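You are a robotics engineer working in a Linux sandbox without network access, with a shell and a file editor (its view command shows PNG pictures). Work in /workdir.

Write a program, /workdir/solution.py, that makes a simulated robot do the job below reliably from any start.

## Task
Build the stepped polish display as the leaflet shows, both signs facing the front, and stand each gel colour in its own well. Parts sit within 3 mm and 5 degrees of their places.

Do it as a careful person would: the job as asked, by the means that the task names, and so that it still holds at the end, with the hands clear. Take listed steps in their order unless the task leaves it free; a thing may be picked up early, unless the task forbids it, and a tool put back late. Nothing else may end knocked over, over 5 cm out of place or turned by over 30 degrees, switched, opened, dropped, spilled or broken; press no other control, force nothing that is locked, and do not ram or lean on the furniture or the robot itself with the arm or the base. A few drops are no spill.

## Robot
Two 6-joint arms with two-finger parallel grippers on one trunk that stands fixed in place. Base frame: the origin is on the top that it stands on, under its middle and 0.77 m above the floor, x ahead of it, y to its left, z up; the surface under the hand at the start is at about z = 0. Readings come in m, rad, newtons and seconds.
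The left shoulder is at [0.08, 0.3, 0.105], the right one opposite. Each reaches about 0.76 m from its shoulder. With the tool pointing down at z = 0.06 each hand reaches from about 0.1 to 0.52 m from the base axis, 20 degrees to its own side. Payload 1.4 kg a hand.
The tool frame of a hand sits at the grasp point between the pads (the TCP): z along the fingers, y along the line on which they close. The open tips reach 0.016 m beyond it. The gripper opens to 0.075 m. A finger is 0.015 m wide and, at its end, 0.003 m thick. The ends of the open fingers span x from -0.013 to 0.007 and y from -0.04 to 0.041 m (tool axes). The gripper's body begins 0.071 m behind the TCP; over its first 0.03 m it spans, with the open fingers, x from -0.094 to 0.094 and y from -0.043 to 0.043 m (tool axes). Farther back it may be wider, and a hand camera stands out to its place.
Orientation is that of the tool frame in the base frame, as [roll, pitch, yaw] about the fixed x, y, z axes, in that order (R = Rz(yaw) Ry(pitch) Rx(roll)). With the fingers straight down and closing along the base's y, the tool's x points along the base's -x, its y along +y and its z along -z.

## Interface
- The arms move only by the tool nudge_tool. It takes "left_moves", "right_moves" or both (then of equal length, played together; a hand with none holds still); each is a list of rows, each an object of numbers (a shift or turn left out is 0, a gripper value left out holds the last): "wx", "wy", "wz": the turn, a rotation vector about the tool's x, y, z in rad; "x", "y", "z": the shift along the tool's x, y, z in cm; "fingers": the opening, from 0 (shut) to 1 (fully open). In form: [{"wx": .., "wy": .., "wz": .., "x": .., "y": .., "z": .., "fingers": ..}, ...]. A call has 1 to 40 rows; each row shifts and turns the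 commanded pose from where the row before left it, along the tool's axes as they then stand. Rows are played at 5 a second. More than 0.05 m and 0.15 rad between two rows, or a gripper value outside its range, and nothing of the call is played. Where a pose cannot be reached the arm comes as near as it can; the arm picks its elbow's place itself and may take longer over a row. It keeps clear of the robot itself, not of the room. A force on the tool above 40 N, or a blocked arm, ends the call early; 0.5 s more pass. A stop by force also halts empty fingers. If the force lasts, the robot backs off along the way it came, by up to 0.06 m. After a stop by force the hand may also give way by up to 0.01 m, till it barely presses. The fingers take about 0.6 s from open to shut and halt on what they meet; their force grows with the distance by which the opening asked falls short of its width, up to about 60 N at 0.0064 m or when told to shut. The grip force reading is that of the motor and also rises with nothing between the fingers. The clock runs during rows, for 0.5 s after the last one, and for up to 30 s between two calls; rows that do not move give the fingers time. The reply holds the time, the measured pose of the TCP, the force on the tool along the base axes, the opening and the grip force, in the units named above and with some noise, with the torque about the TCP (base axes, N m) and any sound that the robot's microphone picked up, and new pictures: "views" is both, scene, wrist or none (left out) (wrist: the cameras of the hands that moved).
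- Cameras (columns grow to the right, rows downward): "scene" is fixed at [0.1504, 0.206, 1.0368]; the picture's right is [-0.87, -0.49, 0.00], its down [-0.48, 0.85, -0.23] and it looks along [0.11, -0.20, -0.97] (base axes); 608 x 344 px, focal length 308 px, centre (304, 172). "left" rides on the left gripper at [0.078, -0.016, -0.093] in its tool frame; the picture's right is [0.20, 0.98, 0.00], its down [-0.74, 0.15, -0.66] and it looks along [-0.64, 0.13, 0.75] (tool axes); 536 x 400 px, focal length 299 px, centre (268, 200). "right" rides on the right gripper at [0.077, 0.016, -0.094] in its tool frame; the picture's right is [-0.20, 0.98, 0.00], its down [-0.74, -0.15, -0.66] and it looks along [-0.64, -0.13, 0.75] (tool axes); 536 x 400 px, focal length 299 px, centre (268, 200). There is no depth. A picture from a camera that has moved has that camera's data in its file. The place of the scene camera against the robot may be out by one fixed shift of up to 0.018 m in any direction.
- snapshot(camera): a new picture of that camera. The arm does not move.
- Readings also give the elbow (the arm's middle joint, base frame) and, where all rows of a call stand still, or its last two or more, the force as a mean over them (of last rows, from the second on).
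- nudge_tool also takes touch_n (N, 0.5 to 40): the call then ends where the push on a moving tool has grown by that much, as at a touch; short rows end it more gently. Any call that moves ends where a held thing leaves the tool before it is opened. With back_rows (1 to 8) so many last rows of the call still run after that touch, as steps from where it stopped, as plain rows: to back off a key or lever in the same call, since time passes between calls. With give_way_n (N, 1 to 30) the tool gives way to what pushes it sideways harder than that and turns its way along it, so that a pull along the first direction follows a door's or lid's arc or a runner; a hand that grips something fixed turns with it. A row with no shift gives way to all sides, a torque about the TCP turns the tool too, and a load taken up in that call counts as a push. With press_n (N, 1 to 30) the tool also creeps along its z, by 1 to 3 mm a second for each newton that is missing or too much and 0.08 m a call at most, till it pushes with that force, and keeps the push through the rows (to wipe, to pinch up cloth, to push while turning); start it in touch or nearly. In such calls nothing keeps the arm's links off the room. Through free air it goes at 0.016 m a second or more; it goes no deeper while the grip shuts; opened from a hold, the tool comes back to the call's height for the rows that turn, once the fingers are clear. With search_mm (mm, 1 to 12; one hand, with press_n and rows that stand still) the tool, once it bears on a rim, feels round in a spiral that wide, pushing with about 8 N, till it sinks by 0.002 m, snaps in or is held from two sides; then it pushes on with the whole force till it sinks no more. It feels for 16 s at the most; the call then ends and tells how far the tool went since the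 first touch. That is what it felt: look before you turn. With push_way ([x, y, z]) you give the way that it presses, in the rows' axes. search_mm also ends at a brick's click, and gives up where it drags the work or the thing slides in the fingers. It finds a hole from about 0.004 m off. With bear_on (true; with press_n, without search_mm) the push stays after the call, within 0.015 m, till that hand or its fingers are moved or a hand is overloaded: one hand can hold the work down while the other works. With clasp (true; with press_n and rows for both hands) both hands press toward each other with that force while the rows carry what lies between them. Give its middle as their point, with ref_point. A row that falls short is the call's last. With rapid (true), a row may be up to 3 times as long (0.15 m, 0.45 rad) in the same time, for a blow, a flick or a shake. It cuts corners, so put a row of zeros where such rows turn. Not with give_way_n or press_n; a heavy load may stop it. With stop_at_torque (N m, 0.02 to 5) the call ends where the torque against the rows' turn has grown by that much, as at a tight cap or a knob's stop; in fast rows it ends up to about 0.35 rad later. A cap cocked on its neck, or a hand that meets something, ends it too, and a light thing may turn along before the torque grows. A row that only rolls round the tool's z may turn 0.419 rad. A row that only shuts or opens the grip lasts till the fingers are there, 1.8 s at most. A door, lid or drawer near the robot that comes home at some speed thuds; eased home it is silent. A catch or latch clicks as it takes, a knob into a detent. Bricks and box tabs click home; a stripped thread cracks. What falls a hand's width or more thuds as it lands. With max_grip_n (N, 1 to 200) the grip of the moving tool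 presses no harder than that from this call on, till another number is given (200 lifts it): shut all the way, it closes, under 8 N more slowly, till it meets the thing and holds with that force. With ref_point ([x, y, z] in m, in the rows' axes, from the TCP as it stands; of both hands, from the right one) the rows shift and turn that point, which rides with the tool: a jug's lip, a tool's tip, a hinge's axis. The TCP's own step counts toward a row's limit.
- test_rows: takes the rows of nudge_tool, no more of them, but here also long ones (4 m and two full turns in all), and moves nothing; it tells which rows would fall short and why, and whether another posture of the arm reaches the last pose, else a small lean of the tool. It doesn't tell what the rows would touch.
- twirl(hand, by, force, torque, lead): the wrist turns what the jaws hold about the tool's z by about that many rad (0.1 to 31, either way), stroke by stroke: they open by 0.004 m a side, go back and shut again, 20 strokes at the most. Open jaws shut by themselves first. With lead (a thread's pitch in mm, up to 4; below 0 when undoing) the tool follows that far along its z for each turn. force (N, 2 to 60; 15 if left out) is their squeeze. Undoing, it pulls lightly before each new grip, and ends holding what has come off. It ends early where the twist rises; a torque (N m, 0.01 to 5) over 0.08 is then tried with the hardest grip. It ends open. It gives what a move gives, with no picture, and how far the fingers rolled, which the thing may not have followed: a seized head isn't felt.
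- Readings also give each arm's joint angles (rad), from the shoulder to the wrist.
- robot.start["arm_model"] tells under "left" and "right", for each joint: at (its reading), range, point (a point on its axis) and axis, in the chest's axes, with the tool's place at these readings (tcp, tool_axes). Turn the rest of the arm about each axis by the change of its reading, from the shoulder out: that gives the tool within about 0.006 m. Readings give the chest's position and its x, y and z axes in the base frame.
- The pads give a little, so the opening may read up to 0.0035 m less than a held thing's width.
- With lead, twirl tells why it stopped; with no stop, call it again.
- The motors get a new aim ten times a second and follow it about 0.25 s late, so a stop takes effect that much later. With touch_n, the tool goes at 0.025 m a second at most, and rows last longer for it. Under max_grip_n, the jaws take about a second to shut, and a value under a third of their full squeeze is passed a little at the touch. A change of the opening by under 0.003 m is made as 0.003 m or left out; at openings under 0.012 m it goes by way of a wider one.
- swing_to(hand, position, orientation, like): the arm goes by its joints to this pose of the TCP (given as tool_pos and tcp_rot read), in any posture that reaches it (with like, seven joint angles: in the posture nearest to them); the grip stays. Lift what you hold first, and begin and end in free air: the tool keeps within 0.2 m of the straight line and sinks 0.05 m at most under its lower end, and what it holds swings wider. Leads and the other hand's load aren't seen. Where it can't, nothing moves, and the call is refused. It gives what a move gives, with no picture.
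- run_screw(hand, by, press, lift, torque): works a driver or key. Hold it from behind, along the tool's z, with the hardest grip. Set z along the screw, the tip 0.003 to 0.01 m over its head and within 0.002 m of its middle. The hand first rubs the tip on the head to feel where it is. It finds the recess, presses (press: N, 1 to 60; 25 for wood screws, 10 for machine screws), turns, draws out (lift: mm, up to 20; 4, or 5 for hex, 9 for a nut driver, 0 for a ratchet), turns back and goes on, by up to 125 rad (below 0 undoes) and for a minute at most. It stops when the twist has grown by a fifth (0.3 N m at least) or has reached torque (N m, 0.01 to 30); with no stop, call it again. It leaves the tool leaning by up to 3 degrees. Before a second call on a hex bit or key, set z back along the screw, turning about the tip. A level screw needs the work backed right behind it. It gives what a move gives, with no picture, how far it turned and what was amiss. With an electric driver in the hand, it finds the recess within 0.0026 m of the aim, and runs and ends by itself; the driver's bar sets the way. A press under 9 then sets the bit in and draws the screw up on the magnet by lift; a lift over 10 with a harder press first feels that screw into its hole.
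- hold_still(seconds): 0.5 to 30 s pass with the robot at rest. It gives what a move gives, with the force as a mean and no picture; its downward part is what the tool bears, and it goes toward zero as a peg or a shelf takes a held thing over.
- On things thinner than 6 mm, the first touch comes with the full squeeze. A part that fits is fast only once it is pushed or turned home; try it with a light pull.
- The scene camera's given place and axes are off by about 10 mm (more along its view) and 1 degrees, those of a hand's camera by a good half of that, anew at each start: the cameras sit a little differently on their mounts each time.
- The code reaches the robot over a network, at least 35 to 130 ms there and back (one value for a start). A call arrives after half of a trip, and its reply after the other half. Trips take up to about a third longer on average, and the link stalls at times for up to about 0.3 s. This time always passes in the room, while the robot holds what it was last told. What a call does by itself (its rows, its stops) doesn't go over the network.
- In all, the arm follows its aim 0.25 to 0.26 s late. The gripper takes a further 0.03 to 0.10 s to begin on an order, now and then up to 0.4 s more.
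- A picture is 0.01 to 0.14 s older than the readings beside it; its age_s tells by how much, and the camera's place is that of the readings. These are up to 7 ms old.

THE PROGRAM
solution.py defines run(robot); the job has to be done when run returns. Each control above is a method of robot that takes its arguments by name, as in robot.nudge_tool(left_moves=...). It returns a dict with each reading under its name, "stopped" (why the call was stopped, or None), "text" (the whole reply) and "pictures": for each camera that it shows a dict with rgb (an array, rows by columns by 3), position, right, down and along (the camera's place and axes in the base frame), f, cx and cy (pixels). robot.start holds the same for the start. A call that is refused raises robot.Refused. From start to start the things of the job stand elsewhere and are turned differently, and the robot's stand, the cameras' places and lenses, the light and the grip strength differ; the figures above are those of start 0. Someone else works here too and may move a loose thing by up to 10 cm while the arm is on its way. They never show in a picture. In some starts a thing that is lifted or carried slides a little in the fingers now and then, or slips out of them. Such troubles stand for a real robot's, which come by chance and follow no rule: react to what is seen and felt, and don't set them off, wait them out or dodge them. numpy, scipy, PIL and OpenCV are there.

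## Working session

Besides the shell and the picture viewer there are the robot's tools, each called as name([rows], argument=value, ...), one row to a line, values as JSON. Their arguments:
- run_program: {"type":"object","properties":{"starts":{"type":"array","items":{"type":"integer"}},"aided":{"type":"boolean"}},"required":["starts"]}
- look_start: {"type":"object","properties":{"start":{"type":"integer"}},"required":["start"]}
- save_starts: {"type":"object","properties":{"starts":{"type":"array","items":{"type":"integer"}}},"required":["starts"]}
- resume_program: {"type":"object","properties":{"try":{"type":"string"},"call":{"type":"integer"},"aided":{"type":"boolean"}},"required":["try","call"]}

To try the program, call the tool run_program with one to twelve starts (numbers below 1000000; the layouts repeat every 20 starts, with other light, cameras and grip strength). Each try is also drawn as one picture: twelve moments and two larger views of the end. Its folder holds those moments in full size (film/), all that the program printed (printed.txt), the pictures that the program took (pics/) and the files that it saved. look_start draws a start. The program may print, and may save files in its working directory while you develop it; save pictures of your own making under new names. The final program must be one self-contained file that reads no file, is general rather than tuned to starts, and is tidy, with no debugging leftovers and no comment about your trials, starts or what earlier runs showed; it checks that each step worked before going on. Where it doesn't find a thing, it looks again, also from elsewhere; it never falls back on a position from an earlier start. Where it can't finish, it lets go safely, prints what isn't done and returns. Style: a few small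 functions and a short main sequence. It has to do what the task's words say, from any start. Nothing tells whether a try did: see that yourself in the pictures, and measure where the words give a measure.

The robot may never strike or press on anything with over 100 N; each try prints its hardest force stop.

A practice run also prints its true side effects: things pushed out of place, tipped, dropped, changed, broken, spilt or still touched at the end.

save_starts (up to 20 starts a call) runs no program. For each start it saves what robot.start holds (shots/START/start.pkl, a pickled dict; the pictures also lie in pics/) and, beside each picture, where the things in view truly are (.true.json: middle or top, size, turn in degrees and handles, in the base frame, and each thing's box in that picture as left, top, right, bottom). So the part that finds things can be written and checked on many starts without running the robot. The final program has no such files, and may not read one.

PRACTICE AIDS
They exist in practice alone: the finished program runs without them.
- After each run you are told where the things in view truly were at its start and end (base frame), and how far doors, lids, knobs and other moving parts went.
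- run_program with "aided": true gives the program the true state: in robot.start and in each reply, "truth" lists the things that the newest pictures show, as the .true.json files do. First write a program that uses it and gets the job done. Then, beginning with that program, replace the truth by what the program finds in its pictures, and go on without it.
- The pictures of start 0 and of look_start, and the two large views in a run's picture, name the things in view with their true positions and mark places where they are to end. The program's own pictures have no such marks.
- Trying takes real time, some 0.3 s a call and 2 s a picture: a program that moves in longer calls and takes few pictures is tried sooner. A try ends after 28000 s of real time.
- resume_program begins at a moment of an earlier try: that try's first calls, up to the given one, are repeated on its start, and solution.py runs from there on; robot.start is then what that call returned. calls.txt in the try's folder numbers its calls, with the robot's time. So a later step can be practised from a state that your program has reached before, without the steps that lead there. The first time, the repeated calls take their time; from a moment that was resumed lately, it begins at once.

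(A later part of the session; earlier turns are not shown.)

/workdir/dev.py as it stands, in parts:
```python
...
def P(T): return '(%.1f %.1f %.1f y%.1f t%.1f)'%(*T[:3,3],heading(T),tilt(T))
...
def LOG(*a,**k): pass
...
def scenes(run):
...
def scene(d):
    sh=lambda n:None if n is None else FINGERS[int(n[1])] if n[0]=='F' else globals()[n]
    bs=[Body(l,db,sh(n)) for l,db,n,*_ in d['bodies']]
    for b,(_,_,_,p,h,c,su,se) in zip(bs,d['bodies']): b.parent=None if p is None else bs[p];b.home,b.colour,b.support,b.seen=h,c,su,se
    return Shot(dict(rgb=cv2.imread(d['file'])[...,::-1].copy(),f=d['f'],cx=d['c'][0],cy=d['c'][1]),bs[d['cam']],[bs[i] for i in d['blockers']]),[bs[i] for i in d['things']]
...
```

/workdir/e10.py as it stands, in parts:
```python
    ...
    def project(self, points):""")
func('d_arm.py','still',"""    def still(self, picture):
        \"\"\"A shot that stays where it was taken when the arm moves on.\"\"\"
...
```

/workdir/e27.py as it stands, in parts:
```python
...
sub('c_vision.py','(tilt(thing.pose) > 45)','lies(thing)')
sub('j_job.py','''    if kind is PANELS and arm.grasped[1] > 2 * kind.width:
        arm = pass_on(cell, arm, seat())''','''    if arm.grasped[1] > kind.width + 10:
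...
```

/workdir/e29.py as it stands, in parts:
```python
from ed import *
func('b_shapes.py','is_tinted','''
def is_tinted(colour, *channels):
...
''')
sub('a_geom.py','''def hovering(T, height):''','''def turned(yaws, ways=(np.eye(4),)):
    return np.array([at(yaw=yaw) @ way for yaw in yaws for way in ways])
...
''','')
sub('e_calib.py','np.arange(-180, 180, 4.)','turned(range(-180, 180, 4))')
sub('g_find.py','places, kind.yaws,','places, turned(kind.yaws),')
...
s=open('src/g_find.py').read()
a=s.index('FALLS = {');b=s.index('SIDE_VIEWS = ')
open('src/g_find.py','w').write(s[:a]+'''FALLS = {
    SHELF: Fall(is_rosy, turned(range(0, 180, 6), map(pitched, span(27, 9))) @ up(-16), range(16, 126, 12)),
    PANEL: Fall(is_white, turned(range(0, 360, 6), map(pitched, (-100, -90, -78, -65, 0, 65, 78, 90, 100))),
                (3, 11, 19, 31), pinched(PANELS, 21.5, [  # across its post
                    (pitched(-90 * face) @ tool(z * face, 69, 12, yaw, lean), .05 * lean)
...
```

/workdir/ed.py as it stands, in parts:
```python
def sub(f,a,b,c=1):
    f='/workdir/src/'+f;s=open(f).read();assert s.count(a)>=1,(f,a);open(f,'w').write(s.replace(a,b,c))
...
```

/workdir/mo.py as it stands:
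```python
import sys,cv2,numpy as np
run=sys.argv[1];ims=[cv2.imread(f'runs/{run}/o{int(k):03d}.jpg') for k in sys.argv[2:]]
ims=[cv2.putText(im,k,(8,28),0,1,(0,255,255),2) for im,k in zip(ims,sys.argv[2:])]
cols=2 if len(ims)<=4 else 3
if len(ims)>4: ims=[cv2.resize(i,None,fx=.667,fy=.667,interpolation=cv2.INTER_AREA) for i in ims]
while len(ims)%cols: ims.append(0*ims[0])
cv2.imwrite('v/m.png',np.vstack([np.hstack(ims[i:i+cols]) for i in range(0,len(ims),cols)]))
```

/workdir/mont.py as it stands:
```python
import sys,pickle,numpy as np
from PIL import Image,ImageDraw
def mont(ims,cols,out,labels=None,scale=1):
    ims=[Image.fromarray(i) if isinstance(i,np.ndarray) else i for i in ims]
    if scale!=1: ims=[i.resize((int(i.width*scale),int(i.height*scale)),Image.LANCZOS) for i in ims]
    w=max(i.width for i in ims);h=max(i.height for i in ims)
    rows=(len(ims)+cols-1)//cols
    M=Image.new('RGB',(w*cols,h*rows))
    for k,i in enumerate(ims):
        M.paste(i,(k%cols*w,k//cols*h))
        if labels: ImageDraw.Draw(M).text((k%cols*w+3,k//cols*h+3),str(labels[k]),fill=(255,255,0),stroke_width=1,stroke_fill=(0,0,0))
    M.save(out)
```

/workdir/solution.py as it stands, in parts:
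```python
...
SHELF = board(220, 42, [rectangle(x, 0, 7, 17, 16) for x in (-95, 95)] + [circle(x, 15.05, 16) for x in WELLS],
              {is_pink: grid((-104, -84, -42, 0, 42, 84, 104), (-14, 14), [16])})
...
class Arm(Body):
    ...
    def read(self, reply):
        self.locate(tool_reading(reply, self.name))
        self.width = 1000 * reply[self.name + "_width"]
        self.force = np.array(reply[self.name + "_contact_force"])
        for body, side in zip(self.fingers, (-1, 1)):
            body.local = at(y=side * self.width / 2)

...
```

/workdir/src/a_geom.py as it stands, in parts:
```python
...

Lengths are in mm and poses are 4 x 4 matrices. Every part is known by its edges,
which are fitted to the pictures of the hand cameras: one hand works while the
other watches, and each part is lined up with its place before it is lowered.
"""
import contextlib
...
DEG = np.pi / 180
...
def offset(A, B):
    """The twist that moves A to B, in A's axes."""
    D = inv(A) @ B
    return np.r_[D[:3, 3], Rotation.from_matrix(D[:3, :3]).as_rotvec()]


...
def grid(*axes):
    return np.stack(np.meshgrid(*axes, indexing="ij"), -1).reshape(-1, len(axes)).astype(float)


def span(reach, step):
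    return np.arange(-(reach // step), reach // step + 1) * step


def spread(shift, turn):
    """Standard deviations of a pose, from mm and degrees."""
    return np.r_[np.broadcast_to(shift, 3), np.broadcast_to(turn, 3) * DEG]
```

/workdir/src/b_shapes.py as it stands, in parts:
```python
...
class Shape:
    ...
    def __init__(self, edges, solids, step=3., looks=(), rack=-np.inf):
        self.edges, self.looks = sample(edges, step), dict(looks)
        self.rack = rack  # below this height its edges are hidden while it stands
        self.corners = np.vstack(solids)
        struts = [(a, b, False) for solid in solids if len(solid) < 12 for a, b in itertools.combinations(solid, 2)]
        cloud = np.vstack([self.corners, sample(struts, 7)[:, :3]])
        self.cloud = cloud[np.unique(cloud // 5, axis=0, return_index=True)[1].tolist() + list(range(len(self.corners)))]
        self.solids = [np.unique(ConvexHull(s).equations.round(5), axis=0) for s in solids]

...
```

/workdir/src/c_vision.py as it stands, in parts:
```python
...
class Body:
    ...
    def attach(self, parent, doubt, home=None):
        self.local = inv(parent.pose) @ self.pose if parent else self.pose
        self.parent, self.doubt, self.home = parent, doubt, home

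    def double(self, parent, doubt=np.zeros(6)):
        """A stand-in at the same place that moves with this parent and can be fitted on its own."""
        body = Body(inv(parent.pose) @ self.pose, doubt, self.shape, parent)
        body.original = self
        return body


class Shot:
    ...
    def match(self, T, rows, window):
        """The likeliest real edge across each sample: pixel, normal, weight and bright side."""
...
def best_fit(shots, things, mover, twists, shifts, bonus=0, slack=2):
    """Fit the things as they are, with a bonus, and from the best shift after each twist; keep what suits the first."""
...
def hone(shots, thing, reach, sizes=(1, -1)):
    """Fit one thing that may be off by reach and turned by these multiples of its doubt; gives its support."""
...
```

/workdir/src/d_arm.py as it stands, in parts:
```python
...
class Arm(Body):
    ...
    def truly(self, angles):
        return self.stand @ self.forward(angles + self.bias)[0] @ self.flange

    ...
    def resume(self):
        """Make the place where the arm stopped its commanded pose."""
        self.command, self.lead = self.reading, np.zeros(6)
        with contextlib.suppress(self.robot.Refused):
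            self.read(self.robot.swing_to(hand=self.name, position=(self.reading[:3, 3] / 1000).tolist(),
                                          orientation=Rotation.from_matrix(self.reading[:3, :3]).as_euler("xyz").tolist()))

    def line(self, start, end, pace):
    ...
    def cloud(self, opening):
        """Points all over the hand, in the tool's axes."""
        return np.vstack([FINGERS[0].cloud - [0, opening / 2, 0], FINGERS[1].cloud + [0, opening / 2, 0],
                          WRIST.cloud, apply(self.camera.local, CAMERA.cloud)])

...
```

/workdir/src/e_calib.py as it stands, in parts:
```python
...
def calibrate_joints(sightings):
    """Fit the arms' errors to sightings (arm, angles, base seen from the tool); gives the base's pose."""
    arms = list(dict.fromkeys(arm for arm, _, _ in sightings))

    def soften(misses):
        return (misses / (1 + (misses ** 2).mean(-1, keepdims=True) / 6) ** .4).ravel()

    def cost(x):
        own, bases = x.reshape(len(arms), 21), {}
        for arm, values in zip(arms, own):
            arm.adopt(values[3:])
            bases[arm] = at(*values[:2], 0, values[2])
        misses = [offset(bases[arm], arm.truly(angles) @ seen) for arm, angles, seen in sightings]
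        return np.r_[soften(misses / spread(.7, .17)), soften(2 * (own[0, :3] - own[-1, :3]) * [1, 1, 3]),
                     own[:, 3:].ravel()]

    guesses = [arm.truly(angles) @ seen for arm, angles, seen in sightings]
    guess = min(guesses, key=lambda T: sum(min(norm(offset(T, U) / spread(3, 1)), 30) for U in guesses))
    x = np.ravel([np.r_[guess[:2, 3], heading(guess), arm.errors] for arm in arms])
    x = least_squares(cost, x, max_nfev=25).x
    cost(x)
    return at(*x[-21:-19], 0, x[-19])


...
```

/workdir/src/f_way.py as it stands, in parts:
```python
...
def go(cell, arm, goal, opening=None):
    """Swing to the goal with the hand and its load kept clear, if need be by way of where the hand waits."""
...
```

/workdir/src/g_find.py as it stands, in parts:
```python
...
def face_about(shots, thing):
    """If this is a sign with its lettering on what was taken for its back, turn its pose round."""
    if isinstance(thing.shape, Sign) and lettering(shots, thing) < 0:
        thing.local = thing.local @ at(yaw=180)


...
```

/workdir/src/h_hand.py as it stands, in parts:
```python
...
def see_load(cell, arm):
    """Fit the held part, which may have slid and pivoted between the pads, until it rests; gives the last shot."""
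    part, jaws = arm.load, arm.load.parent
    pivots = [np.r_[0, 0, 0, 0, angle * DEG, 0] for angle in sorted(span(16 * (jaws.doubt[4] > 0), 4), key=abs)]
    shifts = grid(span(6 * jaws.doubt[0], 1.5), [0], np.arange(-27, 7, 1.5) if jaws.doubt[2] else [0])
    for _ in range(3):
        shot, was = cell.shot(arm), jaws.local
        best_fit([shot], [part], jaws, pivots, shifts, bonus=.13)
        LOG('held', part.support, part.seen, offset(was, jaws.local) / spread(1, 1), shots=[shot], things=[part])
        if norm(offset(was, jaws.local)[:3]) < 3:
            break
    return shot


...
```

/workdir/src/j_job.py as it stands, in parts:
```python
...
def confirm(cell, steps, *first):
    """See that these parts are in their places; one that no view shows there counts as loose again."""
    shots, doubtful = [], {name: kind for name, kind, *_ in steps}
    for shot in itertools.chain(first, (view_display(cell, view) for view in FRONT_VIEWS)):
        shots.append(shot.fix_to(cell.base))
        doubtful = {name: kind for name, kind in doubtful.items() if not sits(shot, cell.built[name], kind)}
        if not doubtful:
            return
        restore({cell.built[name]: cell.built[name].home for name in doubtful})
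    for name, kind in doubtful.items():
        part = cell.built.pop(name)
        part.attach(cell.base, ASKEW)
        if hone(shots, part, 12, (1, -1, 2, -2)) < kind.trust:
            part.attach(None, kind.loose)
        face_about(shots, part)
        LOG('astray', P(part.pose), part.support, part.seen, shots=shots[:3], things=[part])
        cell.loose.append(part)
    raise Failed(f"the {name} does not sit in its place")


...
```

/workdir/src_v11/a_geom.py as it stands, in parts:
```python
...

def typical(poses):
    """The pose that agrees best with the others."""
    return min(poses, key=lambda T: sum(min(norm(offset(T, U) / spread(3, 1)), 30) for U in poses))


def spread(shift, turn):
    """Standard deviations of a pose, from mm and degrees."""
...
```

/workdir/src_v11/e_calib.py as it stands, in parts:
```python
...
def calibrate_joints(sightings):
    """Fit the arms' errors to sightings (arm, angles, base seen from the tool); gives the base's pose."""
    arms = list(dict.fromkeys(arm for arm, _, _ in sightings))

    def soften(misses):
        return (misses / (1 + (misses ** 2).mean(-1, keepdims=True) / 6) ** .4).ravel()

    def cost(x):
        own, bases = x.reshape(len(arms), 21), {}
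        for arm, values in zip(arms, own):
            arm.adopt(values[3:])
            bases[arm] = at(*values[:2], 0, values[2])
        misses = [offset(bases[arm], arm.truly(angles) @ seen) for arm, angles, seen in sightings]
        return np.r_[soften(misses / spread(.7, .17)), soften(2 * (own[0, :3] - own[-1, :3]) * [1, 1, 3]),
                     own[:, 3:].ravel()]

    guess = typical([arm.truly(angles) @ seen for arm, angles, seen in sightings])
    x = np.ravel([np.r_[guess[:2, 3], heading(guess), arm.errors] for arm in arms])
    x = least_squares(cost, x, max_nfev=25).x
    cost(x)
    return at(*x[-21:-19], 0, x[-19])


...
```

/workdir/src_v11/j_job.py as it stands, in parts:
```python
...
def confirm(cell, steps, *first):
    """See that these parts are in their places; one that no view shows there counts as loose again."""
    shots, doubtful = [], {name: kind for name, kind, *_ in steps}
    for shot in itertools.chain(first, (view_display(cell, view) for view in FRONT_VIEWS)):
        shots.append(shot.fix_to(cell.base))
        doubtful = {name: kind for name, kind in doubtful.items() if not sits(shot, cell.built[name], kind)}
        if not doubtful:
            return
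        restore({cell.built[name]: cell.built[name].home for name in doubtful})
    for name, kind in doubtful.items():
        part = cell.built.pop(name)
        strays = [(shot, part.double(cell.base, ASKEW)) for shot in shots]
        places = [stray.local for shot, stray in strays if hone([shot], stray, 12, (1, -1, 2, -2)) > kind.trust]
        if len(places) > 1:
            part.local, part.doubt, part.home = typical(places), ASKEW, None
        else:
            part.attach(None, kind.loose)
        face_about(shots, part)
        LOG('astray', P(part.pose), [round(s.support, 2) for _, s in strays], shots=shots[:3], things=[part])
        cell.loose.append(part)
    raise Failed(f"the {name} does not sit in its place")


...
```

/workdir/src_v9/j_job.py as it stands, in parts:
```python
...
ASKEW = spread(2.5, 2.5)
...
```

```bash
cd /workdir && awk '/===== front shelf/{c++} c>=1 && c<=3' runs/060_start130/log.txt | cut -c1-150 | grep -v "locate\|^   [A-Za-z]* (" | awk 'NR<=45 || /FAILED|TROUBLE|=====|chose|take|held/' | grep -v "held 0.9\|held 1" | head -110
```

```text
 ===== front shelf
 chose left -0.95 (175.4 361.4 31.0 y-88.6 t168.0)
#22 reach (175.2 319.3 12.0 y91.6 t0.0) 1.0 187
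#23 reach (175.0 319.1 12.0 y91.5 t0.0) 1.0 198
   over [ -3.43   0.31 -15.1   -0.04   0.01   0.04]
   down [-0.21 -0.31 -0.03 -0.05  0.01 -0.02]
 take 41.8 [ 0.22 -0.1   0.09 -0.04  0.01  0.04]
 chose left -2.95 (207.3 -8.9 55.9 y89.8 t168.4)
 go left (170.0 357.8 63.5 y-88.3 t168.4) (199.3 -8.8 91.9 y89.8 t168.4) 5.99
    via (-0.22862639559675557, -0.2429598883375519)
#26 held 0.17 174 [-0.15  0.   -0.6  -0.01  0.71  0.04]
#27 align [0.46, 0.0, 0.68, 0.17]
    is [-7.91 -8.49 32.52 -0.23  0.13  1.66]
#28 held 0.16 176 [ 0.68 -0.02 -1.09 -0.02 -0.42  0.01]
#29 align [1.0, 0.0, 0.91, 0.18]
    is [ 4.71 -4.21 22.29 -0.26  1.24  1.29]
     peck 1 16 [-0.16 -0.49  0.36] [0. 0.] [ 0.8 -2.2  5.2]
#30 held 0.32 176 [ 0.74  0.01 -1.01  0.   -7.79  0.  ]
#31 align [1.0, 0.0, 0.93, 0.32]
       seen [ 4.6  -1.61  6.86]
     peck 1 16 [2.74 1.43 2.23] [-0.31  0.28] [ 0.  -0.6  1.6]
     peck 1 16 [1.52 1.12 1.82] [ 0.05 -0.59] [ 0.4 -1.   3.1]
#32 held 0.38 176 [ -2.69   0.02   3.15   0.01 -14.15   0.12]
#33 held 0.39 176 [-0.12  0.01  0.17  0.01 -0.16  0.04]
#34 align [1.0, 0.0, 0.92, 0.37]
       seen [ 3.18  3.16 18.11]
     peck 1 16 [-0.75  3.44  6.49] [0.44 0.58] [0.1 0.2 2. ]
#35 held 0.44 174 [-1.29 -0.03 -1.5  -0.01 -6.04  0.33]
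#36 align [1.0, 0.0, 0.98, 0.57]
    is [ 4.77 -5.33 25.42  0.5  -7.    0.8 ]
#37 held 0.7 176 [ 0.01 -0.02  0.36 -0.01  0.5   0.26]
#38 align [1.0, 0.0, 0.97, 0.73]
    is [-1.52 -6.62 19.35  0.75 -3.65  0.82]
     peck 1 16 [-7.27 -2.72  3.  ] [0. 0.] [ 0.9 -3.3  1. ]
#39 held 0.72 177 [ 0.03 -0.07  0.52 -0.04  1.15  0.08]
#40 align [1.0, 0.0, 0.97, 0.81]
    is [-3.51 -7.03 30.04  2.58 -4.48 -0.08]
#41 held 0.79 175 [-0.13 -0.09  0.39 -0.04  0.25  0.09]
#42 align [1.0, 0.0, 1.0, 0.78]
    is [-2.71 -5.33 21.6   2.07 -3.12 -0.12]
     peck 1 16 [-8.52 -2.72  3.67] [0. 0.] [ 0.3 -0.4  1. ]
 FAILED complete it did not go in
 hues pink 0.10/0.63 orange 0.02/1.20 blue 0.13/1.36 red 0.02/0.74 green 0.05/1.58 yellow 0.00/1.59 grey 0.08/1.28 purple 0.06/1.36 brown 0.35/0.74 wh
 ===== front shelf
 chose left -2.76 (173.6 368.6 42.2 y-90.0 t165.2)
#52 held 0.31 176 [ 1.44  0.01 -3.31 -0.   -2.63 -0.01]
#53 held 0.32 180 [ 0.05  0.05 -0.55  0.   -0.56 -0.02]
 TROUBLE left stopped in row 11 (left hand): the force on the tool passed its limit at 45 N (the readings are from after the stop); the commanded pose
 FAILED complete the left arm did not get there: stopped in row 11 (left hand): the force on the tool passed its limit at 45 N (the readings are from 
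 ===== front shelf
 chose left -2.76 (173.7 367.9 45.7 y-90.0 t162.0)
#63 held 0.34 180 [ 0.48 -0.01 -1.14 -0.   -1.88 -0.01]
 FAILED complete it has to be taken afresh
```

```bash
cd /workdir && grep -E "^#2[3-6] |^#5[0-3]|^#6[0-6]" runs/060_start130/log.txt | cut -c1-150; python3 mo.py 060_start130 23 24 25 26 30 41
```

```text
#23 reach (175.0 319.1 12.0 y91.5 t0.0) 1.0 198
#24 held 0.97 176 [  0.02  -0.01 -10.87  -0.02  -0.32  -0.17]
#25 held 1.0 174 [ 0.04 -0.02 -0.04 -0.02 -0.02 -0.05]
#26 held 0.17 174 [-0.15  0.   -0.6  -0.01  0.71  0.04]
#50 locate (260.9 33.4 0.0 y-92.6 t0.0) 0.71 379 0.55
#51 found 
#52 held 0.31 176 [ 1.44  0.01 -3.31 -0.   -2.63 -0.01]
#53 held 0.32 180 [ 0.05  0.05 -0.55  0.   -0.56 -0.02]
#60 locate (259.7 53.6 0.0 y89.2 t0.0) 0.4 422 0.27
#61 locate (274.5 40.4 0.0 y-90.4 t0.0) 0.24 412 0.34
#62 found 
#63 held 0.34 180 [ 0.48 -0.01 -1.14 -0.   -1.88 -0.01]
#64 locate (261.1 25.0 0.0 y-92.8 t0.0) 0.99 313 0.92
#65 locate (261.3 24.9 0.0 y87.1 t0.0) 0.75 328 0.41
#66 locate (261.1 25.1 0.0 y-93.2 t0.0) 0.99 313 0.92
```

View /workdir/v/m.png

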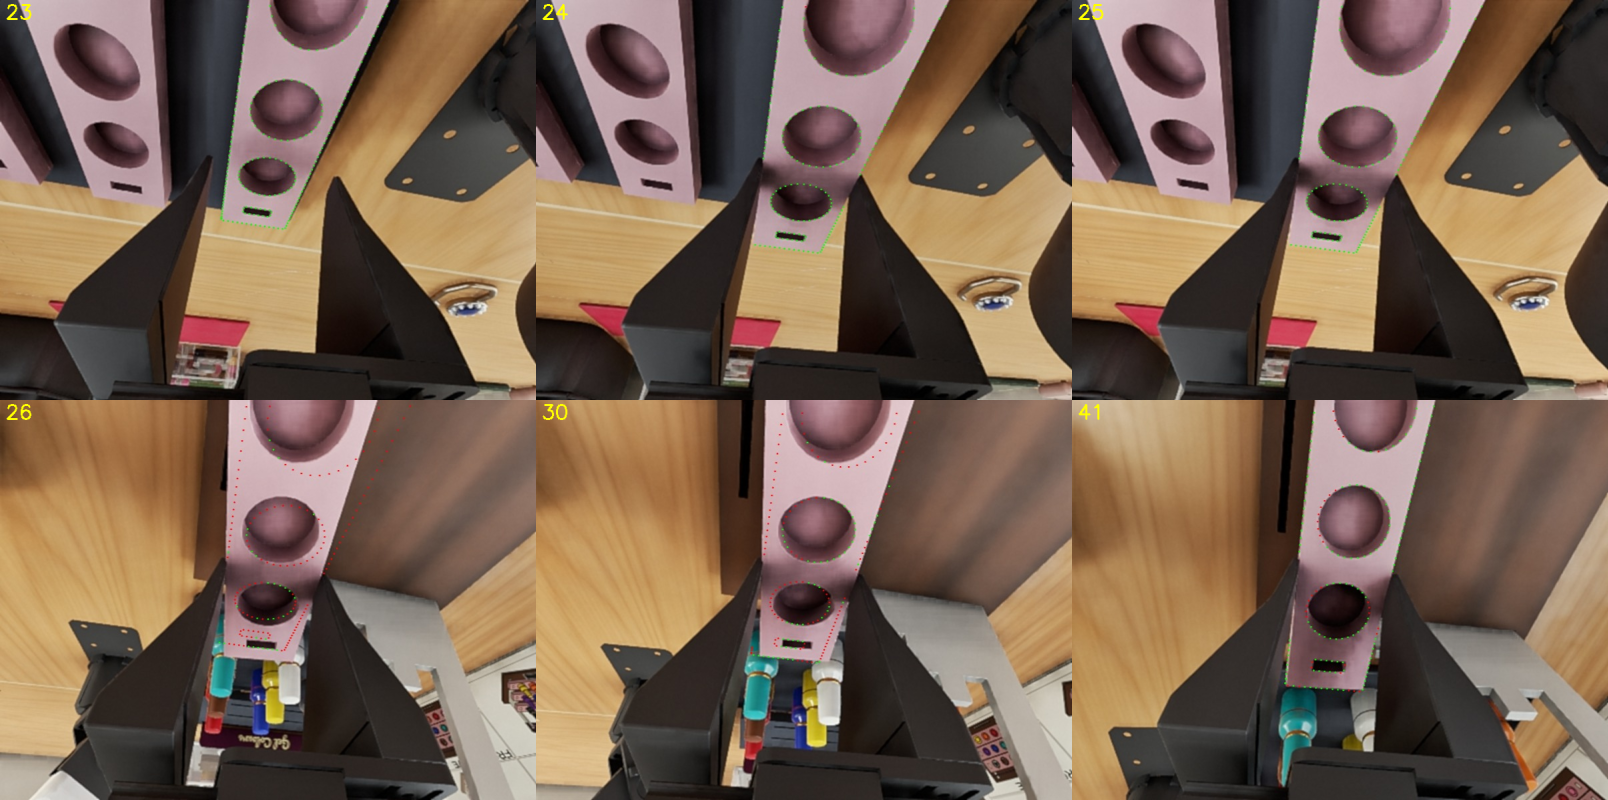

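```bash
cd /workdir && cat > e30.py <<'E'
from ed import *
sub('a_geom.py','''def spread(shift, turn):''','''def typical(poses):
    """The pose that agrees best with the others."""
    return min(poses, key=lambda T: sum(min(norm(offset(T, U) / spread(3, 1)), 30) for U in poses))


def spread(shift, turn):''')
sub('e_calib.py','''    guesses = [arm.truly(angles) @ seen for arm, angles, seen in sightings]
    guess = min(guesses, key=lambda T: sum(min(norm(offset(T, U) / spread(3, 1)), 30) for U in guesses))
''','''    guess = typical([arm.truly(angles) @ seen for arm, angles, seen in sightings])
''')
sub('j_job.py','''        part.attach(cell.base, ASKEW)
        if hone(shots, part, 12, (1, -1, 2, -2)) < kind.trust:
            part.attach(None, kind.loose)
        face_about(shots, part)
        LOG('astray', P(part.pose), part.support, part.seen, shots=shots[:3], things=[part])
''','''        strays = [(shot, part.double(cell.base, ASKEW)) for shot in shots]
        places = [stray.local for shot, stray in strays if hone([shot], stray, 12, (1, -1, 2, -2)) > kind.trust]
        if len(places) > 1:
            part.local, part.doubt, part.home = typical(places), ASKEW, None
        else:
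            part.attach(None, kind.loose)
        face_about(shots, part)
        LOG('astray', P(part.pose), [round(s.support, 2) for _, s in strays], shots=shots[:3], things=[part])
''')
sub('a_geom.py','''Lengths are in mm and poses are 4 x 4 matrices. Every part is known by its edges,
which are fitted to the pictures of the hand cameras: one hand works while the
other watches, and each part is lined up with its place before it is lowered.
''','''Lengths are in mm and poses are 4 x 4 matrices. Every part is known by its edges,
which are fitted to the pictures of the hand cameras. Each part is lined up with
its place by sight, felt into it, and looked at again once the hand has let go.
''')
E
python3 e30.py && ./build.sh empty.py && cat dev.py | head -60; grep -n "LOG" src/*.py | grep -v "^[^:]*:[0-9]*: *LOG(" ; grep -n "shot = see_load" src/*.py
```

```text
import glob,pickle,time,json,sys
for f in sorted(glob.glob('/workdir/src/*.py')): exec(compile(open(f).read(),f,'exec'))
from mont import mont
np.set_printoptions(precision=2,suppress=True,linewidth=200)
def overlay(shot,things,s=1.5,gamma=1):
    im=cv2.resize((255*(shot.rgb/255)**gamma).astype(np.uint8),None,fx=s,fy=s,interpolation=cv2.INTER_CUBIC).copy()
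    for t in things:
        r=shot.edges(t)
        if not len(r):continue
        px,n=shot.trace(t.pose,r);m=shot.match(t.pose,r,2);ok=(m[2]>.1)&(abs(((m[0]-px)*n).sum(1))<.9)
        for u,o in zip(px,ok): cv2.circle(im,tuple(np.round(((u+.5)*s-.5)*16).astype(int)),10,(0,255,0) if o else (255,0,0),-1,cv2.LINE_AA,4)
    return im

class R: pass
def truth(st):
    d={'things':list({(t['name'],tuple(t['centre'])):t for f in glob.glob(f'/workdir/shots/{st%20}/pics/*.true.json') for t in json.load(open(f))['things']}.values())}
    return [(t['name'],at(1000*t['centre'][0],1000*t['centre'][1],1000*t['foot_top_z'][0],t['yaw'])) for t in d['things']]
def P(T): return '(%.1f %.1f %.1f y%.1f t%.1f)'%(*T[:3,3],heading(T),tilt(T))
def load_cal(run,st,sel=None):
    import os
    start,log=pickle.load(open(f'/workdir/runs/{run:03d}_start{st}/log.pkl','rb'))
    r=R();r.start=start;arms=[Arm(r,n) for n in ('left','right')];f=f'/workdir/runs/{run:03d}_start{st}/cal.pkl'
    if not os.path.exists(f):
        sel=sel or [0,1,3,8,12,14]
        for a in arms: calibrate_camera(a,[log[a.name][k] for k in sel])
        base,who=calibrate([(a,log[a.name][k]) for a in arms for k in sel])
        pickle.dump((base,[(a.errors,a.camera.local) for a in arms]),open(f,'wb'))
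    base,c=pickle.load(open(f,'rb'))
    for a,(e,cam) in zip(arms,c): a.adopt(e);a.camera.local=cam
    return arms,log,base
def LOG(*a,**k): pass
def NAME(t): return t.colour or [n for n in ('PANEL','SHELF','HEADER','PRICE','BOTTLE','BASE') if globals()[n] is t.shape][0]
def pics_of(run):
    out=[]
    for f in sorted(glob.glob(f'/workdir/runs/{run}/pics/*.png'),key=lambda f:int(f.split('/')[-1].split('_')[0])):
        d=json.load(open(f[:-4]+'.json'));d['rgb']=cv2.imread(f)[...,::-1].copy();d['file']=f;out.append(d)
    return out
def pic_for(run,pics,k):
    o=cv2.resize(cv2.imread(f'/workdir/runs/{run}/o{k:03d}.jpg')[...,::-1],(67,50),interpolation=cv2.INTER_AREA).astype(float)
    for p in pics:
        if 'small' not in p: p['small']=cv2.resize(p['rgb'],(67,50),interpolation=cv2.INTER_AREA).astype(float)
    return min(pics,key=lambda p:abs(p['small']-o).mean())

def scenes(run):
    import os
    out={};f=open(f'/workdir/runs/{run}/scenes.pkl','rb');ixf=f'/workdir/runs/{run}/sums.pkl'
    if not os.path.exists(ixf): pickle.dump({int(cv2.imread(p).sum()):p for p in glob.glob(f'/workdir/runs/{run}/pics/*.png')},open(ixf,'wb'))
    sums=pickle.load(open(ixf,'rb'))
    while True:
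        try: d=pickle.load(f)
        except EOFError: return out
        d['file']=sums.get(d['sum']);out[d['k']]=d
def scene(d):
    sh=lambda n:None if n is None else FINGERS[int(n[1])] if n[0]=='F' else globals()[n]
    bs=[Body(l,db,sh(n)) for l,db,n,*_ in d['bodies']]
    for b,(_,_,_,p,h,c,su,se) in zip(bs,d['bodies']): b.parent=None if p is None else bs[p];b.home,b.colour,b.support,b.seen=h,c,su,se
    return Shot(dict(rgb=cv2.imread(d['file'])[...,::-1].copy(),f=d['f'],cx=d['c'][0],cy=d['c'][1]),bs[d['cam']],[bs[i] for i in d['blockers']]),[bs[i] for i in d['things']]
def sheet(ims,cols=2,f='v/m.png'):
    while len(ims)%cols: ims.append(0*ims[0])
    cv2.imwrite(f,np.vstack([np.hstack(ims[i:i+cols]) for i in range(0,len(ims),cols)])[...,::-1])
src/h_hand.py:230:    shot = see_load(cell, arm)
```

```bash
cd /workdir && cat > t20.py <<'E'
from dev import *
S=scenes('060_start130')
for k in (26,28,30,32,35,37,41,52,63):
    shot,(part,)=scene(S[k]);jaws=part.parent;was=jaws.local
    jaws.doubt=np.maximum(jaws.doubt,spread(.6,1.5))
    pivots = [np.r_[0, 0, 0, 0, angle * DEG, 0] for angle in sorted(span(16 * (jaws.doubt[4] > 0), 4), key=abs)]
    shifts = grid(span(6 * jaws.doubt[0], 1.5), [0], np.arange(-27, 7, 1.5) if jaws.doubt[2] else [0])
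    s0=part.support
    best_fit([shot],[part],jaws,pivots,shifts,bonus=.13)
    print(k,round(s0,2),round(part.support,2),offset(was,jaws.local)/spread(1,1))
E
OMP_NUM_THREADS=1 timeout 100 python3 -u t20.py
python3 - <<'E'
import glob,re,collections
c=collections.Counter()
for f in glob.glob('/workdir/runs/05[67]_start*/log.txt'):
    name=''
    for l in open(f):
        if '=====' in l: name=l.split('=====')[1].strip()
        m=re.match(r'#\d+ held ([\d.]+)',l)
        if m:
            kind=name.split()[-1] if ' ' in name else 'bottle'
            if kind=='sign': kind=name
            c[kind,'all']+=1
            if float(m[1])<.6: c[kind,'low']+=1; c[kind,f.split('/')[-2]]+=1
print(sorted(c.items()))
E
```

```text
26 0.17 0.96 [-0.83 -0.31 -0.06 -0.44 -7.19  4.65]
28 0.16 0.96 [-2.19 -0.26  2.09 -0.29 -6.03  4.55]
30 0.32 0.97 [-2.98 -0.22  5.01  0.24  2.79  4.46]
32 0.38 0.95 [-0.24 -0.09  1.2  -1.08 10.11  3.42]
35 0.44 0.87 [-0.13 -0.07  2.1  -2.37  2.25  1.4 ]
37 0.7 0.89 [-0.06 -0.05  1.75 -2.63  2.07  0.76]
41 0.79 0.85 [-0.02  0.23  0.46 -2.25  0.55  0.22]
52 0.31 0.92 [ -2.38   0.6    0.93   0.37 -17.89  -1.97]
63 0.34 0.81 [ -2.79   0.45   2.53  -0.02 -17.66  -1.36]
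[(('bottle', '056_start62'), 1), (('bottle', '056_start64'), 1), (('bottle', '057_start71'), 1), (('bottle', 'all'), 694), (('bottle', 'low'), 3), (('header sign', 'all'), 132), (('panel', 'all'), 340), (('price sign', '056_start54'), 1), (('price sign', '057_start68'), 1), (('price sign', 'all'), 157), (('price sign', 'low'), 2), (('shelf', 'all'), 283)]
```

```bash
cd /workdir && cat > e31.py <<'E'
from ed import *
sub('h_hand.py','''        best_fit([shot], [part], jaws, pivots, shifts, bonus=.13)
''','''        if best_fit([shot], [part], jaws, pivots, shifts, bonus=.13) < .6 and part.shape is SHELF:
            jaws.doubt = spread((2, .6, 2), (1.5, 2, 1.5))  # between the very tips it can twist as well
            best_fit([shot], [part], jaws, pivots, shifts, bonus=.13)
''')
E
python3 e31.py
cat > final.py <<'E'
import glob,re
parts=[open(f).read() for f in sorted(glob.glob('/workdir/src/*.py'))]
s=''.join(parts)
s=''.join(l for l in s.splitlines(True) if not re.match(r'\s*LOG\(',l))
s=s.replace('    shot = see_load(cell, arm)\n    return arm','    see_load(cell, arm)\n    return arm')
s=re.sub(r'\n+(# -{20,} .*)\n+',r'\n\n\n\1\n\n',s)
s=re.sub(r'\n{4,}','\n\n\n',s).rstrip('\n')+'\n'
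open('/workdir/solution.py','w').write(s)
E
python3 final.py && python3 -c "exec(open('solution.py').read())" && wc solution.py && (python3 -m pyflakes solution.py 2>&1 | head); grep -n "LOG\|_hues\|NAME(\|[^A-Z_a-z]P(\|open(\|pickle\|import " solution.py; awk 'length>120{print FILENAME": "FNR": "length}' solution.py; python3 - <<'E'
import ast,re
s=open('/workdir/solution.py').read();t=ast.parse(s)
names=[n.name for n in ast.walk(t) if isinstance(n,(ast.FunctionDef,ast.ClassDef))]+[x.id for n in t.body if isinstance(n,ast.Assign) for y in n.targets for x in ast.walk(y) if isinstance(x,ast.Name)]
print('unused',[n for n in names if len(re.findall(r'\b'+n+r'\b',s))<2])
for f in ast.walk(t):
    if isinstance(f,ast.FunctionDef):
        st={x.id for x in ast.walk(f) if isinstance(x,ast.Name) and isinstance(x.ctx,ast.Store)}|{a.arg for a in f.args.args}
        ld={x.id for x in ast.walk(f) if isinstance(x,ast.Name) and isinstance(x.ctx,ast.Load)}
        if st-ld-{'_','self'}: print(f.name,st-ld-{'_','self'})
import builtins
g=set(dir(builtins))|{x.id for x in ast.walk(t) if isinstance(x,ast.Name) and isinstance(x.ctx,ast.Store)}|set(names)|{a.arg for x in ast.walk(t) if isinstance(x,ast.arguments) for a in x.args+([x.vararg] if x.vararg else [])+x.kwonlyargs}|{a.asname or a.name for x in ast.walk(t) if isinstance(x,(ast.Import,ast.ImportFrom)) for a in x.names}
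print('undefined',{x.id for x in ast.walk(t) if isinstance(x,ast.Name)}-g)
E
```

```text
 1831 11130 85178 solution.py
python3.13: No module named pyflakes
7:import contextlib
8:import dataclasses
9:import functools
10:import itertools
12:import cv2
13:import numpy as np
14:from numpy.linalg import inv, norm
15:from scipy.optimize import least_squares, linear_sum_assignment
16:from scipy.spatial import ConvexHull
17:from scipy.spatial.transform import Rotation
solution.py: 155: 121
solution.py: 718: 123
unused ['run']
is_black {'b'}
is_plum {'b'}
is_lettered {'b', 'r'}
outline {'eye'}
undefined set()
```

```bash
cd /workdir && sed -n '155p;718p' solution.py && cat > e32.py <<'E'
from ed import *
sub('b_shapes.py','''        self.cloud = cloud[np.unique(cloud // 5, axis=0, return_index=True)[1].tolist() + list(range(len(self.corners)))]
''','''        self.cloud = np.vstack([cloud[np.unique(cloud // 5, axis=0, return_index=True)[1]], self.corners])
''')
sub('d_arm.py','''        with contextlib.suppress(self.robot.Refused):
            self.read(self.robot.swing_to(hand=self.name, position=(self.reading[:3, 3] / 1000).tolist(),
                                          orientation=Rotation.from_matrix(self.reading[:3, :3]).as_euler("xyz").tolist()))
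''','''        position, angles = self.reading[:3, 3] / 1000, Rotation.from_matrix(self.reading[:3, :3]).as_euler("xyz")
        with contextlib.suppress(self.robot.Refused):
            self.read(self.robot.swing_to(hand=self.name, position=position.tolist(), orientation=angles.tolist()))
''')
E
python3 e32.py && python3 final.py && python3 -c "exec(open('solution.py').read())" && awk 'length>120{print FILENAME": "FNR": "length}' solution.py; grep -n "#" solution.py | cut -c1-170; cp solution.py final_v1.py; cp -r src src_v12; ls runs | sed 's/.*start//' | sort -n | uniq | tr '\n' ' '
```

```text
        self.cloud = cloud[np.unique(cloud // 5, axis=0, return_index=True)[1].tolist() + list(range(len(self.corners)))]
                                          orientation=Rotation.from_matrix(self.reading[:3, :3]).as_euler("xyz").tolist()))
30:# ---------------------------------------------------------------- geometry
113:# ---------------------------------------------------------------- the parts' shapes
151:        self.rack = rack  # below this height its edges are hidden while it stands
275:STEPS = ((-57, 20), (-11, 45), (35, 70))  # middle and height of a side panel's steps
297:# ---------------------------------------------------------------- seeing
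305:        self.home = self.colour = None  # its place on the parent once it is seated, and the colour of a gel
485:    state = np.r_[np.ravel(twists), np.zeros(len(shots))]  # the last tell how far each picture's bright sides swell
579:    if thing.shape is SHELF:  # its edges also fit nearly as well one well farther along
591:# ---------------------------------------------------------------- moving
801:# ---------------------------------------------------------------- getting to know the arms
860:# ---------------------------------------------------------------- finding a way
999:# ---------------------------------------------------------------- the kinds of parts, and finding them
1004:    end: int  # 1 for the end that is far from the camera, -1 for the near one
1005:    rim: float  # height over the seat at which that end may catch
1006:    start: tuple  # where it begins, along and across the part; SAME is where the last step left the far end
1007:    search: tuple = None  # how widely it pecks, along and across; without this it slides along
1014:    floor: float  # height of its foot while it is loose
1015:    yaws: np.ndarray  # turns to search for
1016:    turns: tuple  # turns that leave it as it was
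1017:    grasps: list  # poses of the hand on it, each with a cost
1018:    width: float  # of the closed hand
1020:    half: float  # from its middle to the ends that are felt in
1022:    loose: np.ndarray  # doubt of its pose while loose
1023:    snug: np.ndarray  # and once seated
1024:    play: tuple = (2, 2, 2)  # and of its slide along and down the jaws and its pivot in them, where pictures tell
1025:    slope: float = 7  # how much higher the near end is held
1026:    shy: float = 0  # how far it keeps to the front on its way down
1027:    spare: float = 0  # how much wider the hand opens to fetch it
1028:    trust: float = .6  # the share of its edges that a picture must show
1044:POSTS = dataclasses.replace(  # a panel that lies flat is pinched across its post
1219:# ---------------------------------------------------------------- taking and placing
1263:            jaws.doubt = spread((2, .6, 2), (1.5, 2, 1.5))  # between the very tips it can twist as well
1316:    if not afresh:  # what has changed since is play in the arm
1407:        cramp = max(0, .14 - arm.motors(poses[0])[1])  # a joint trails its command, so it never gets to its limit
1557:# ---------------------------------------------------------------- the base
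1668:# ---------------------------------------------------------------- the job
1672:LEAFLET = (  # stage by stage, each part's name, kind, place on the base, and the parts that carry it
1707:    misfit = (norm(np.cross(seen, wanted), axis=1) / norm(seen, axis=1)).max()  # across the line of sight
0 1 2 3 4 5 6 7 8 9 10 11 12 13 14 15 16 17 18 19 20 21 26 27 28 29 31 33 40 41 42 43 44 45 46 47 48 49 50 51 52 53 54 55 56 57 58 59 60 61 62 63 64 65 66 67 68 69 70 71 72 73 74 75 76 77 78 79 88 101 102 104 105 106 108 109 113 120 123 127 130 
```

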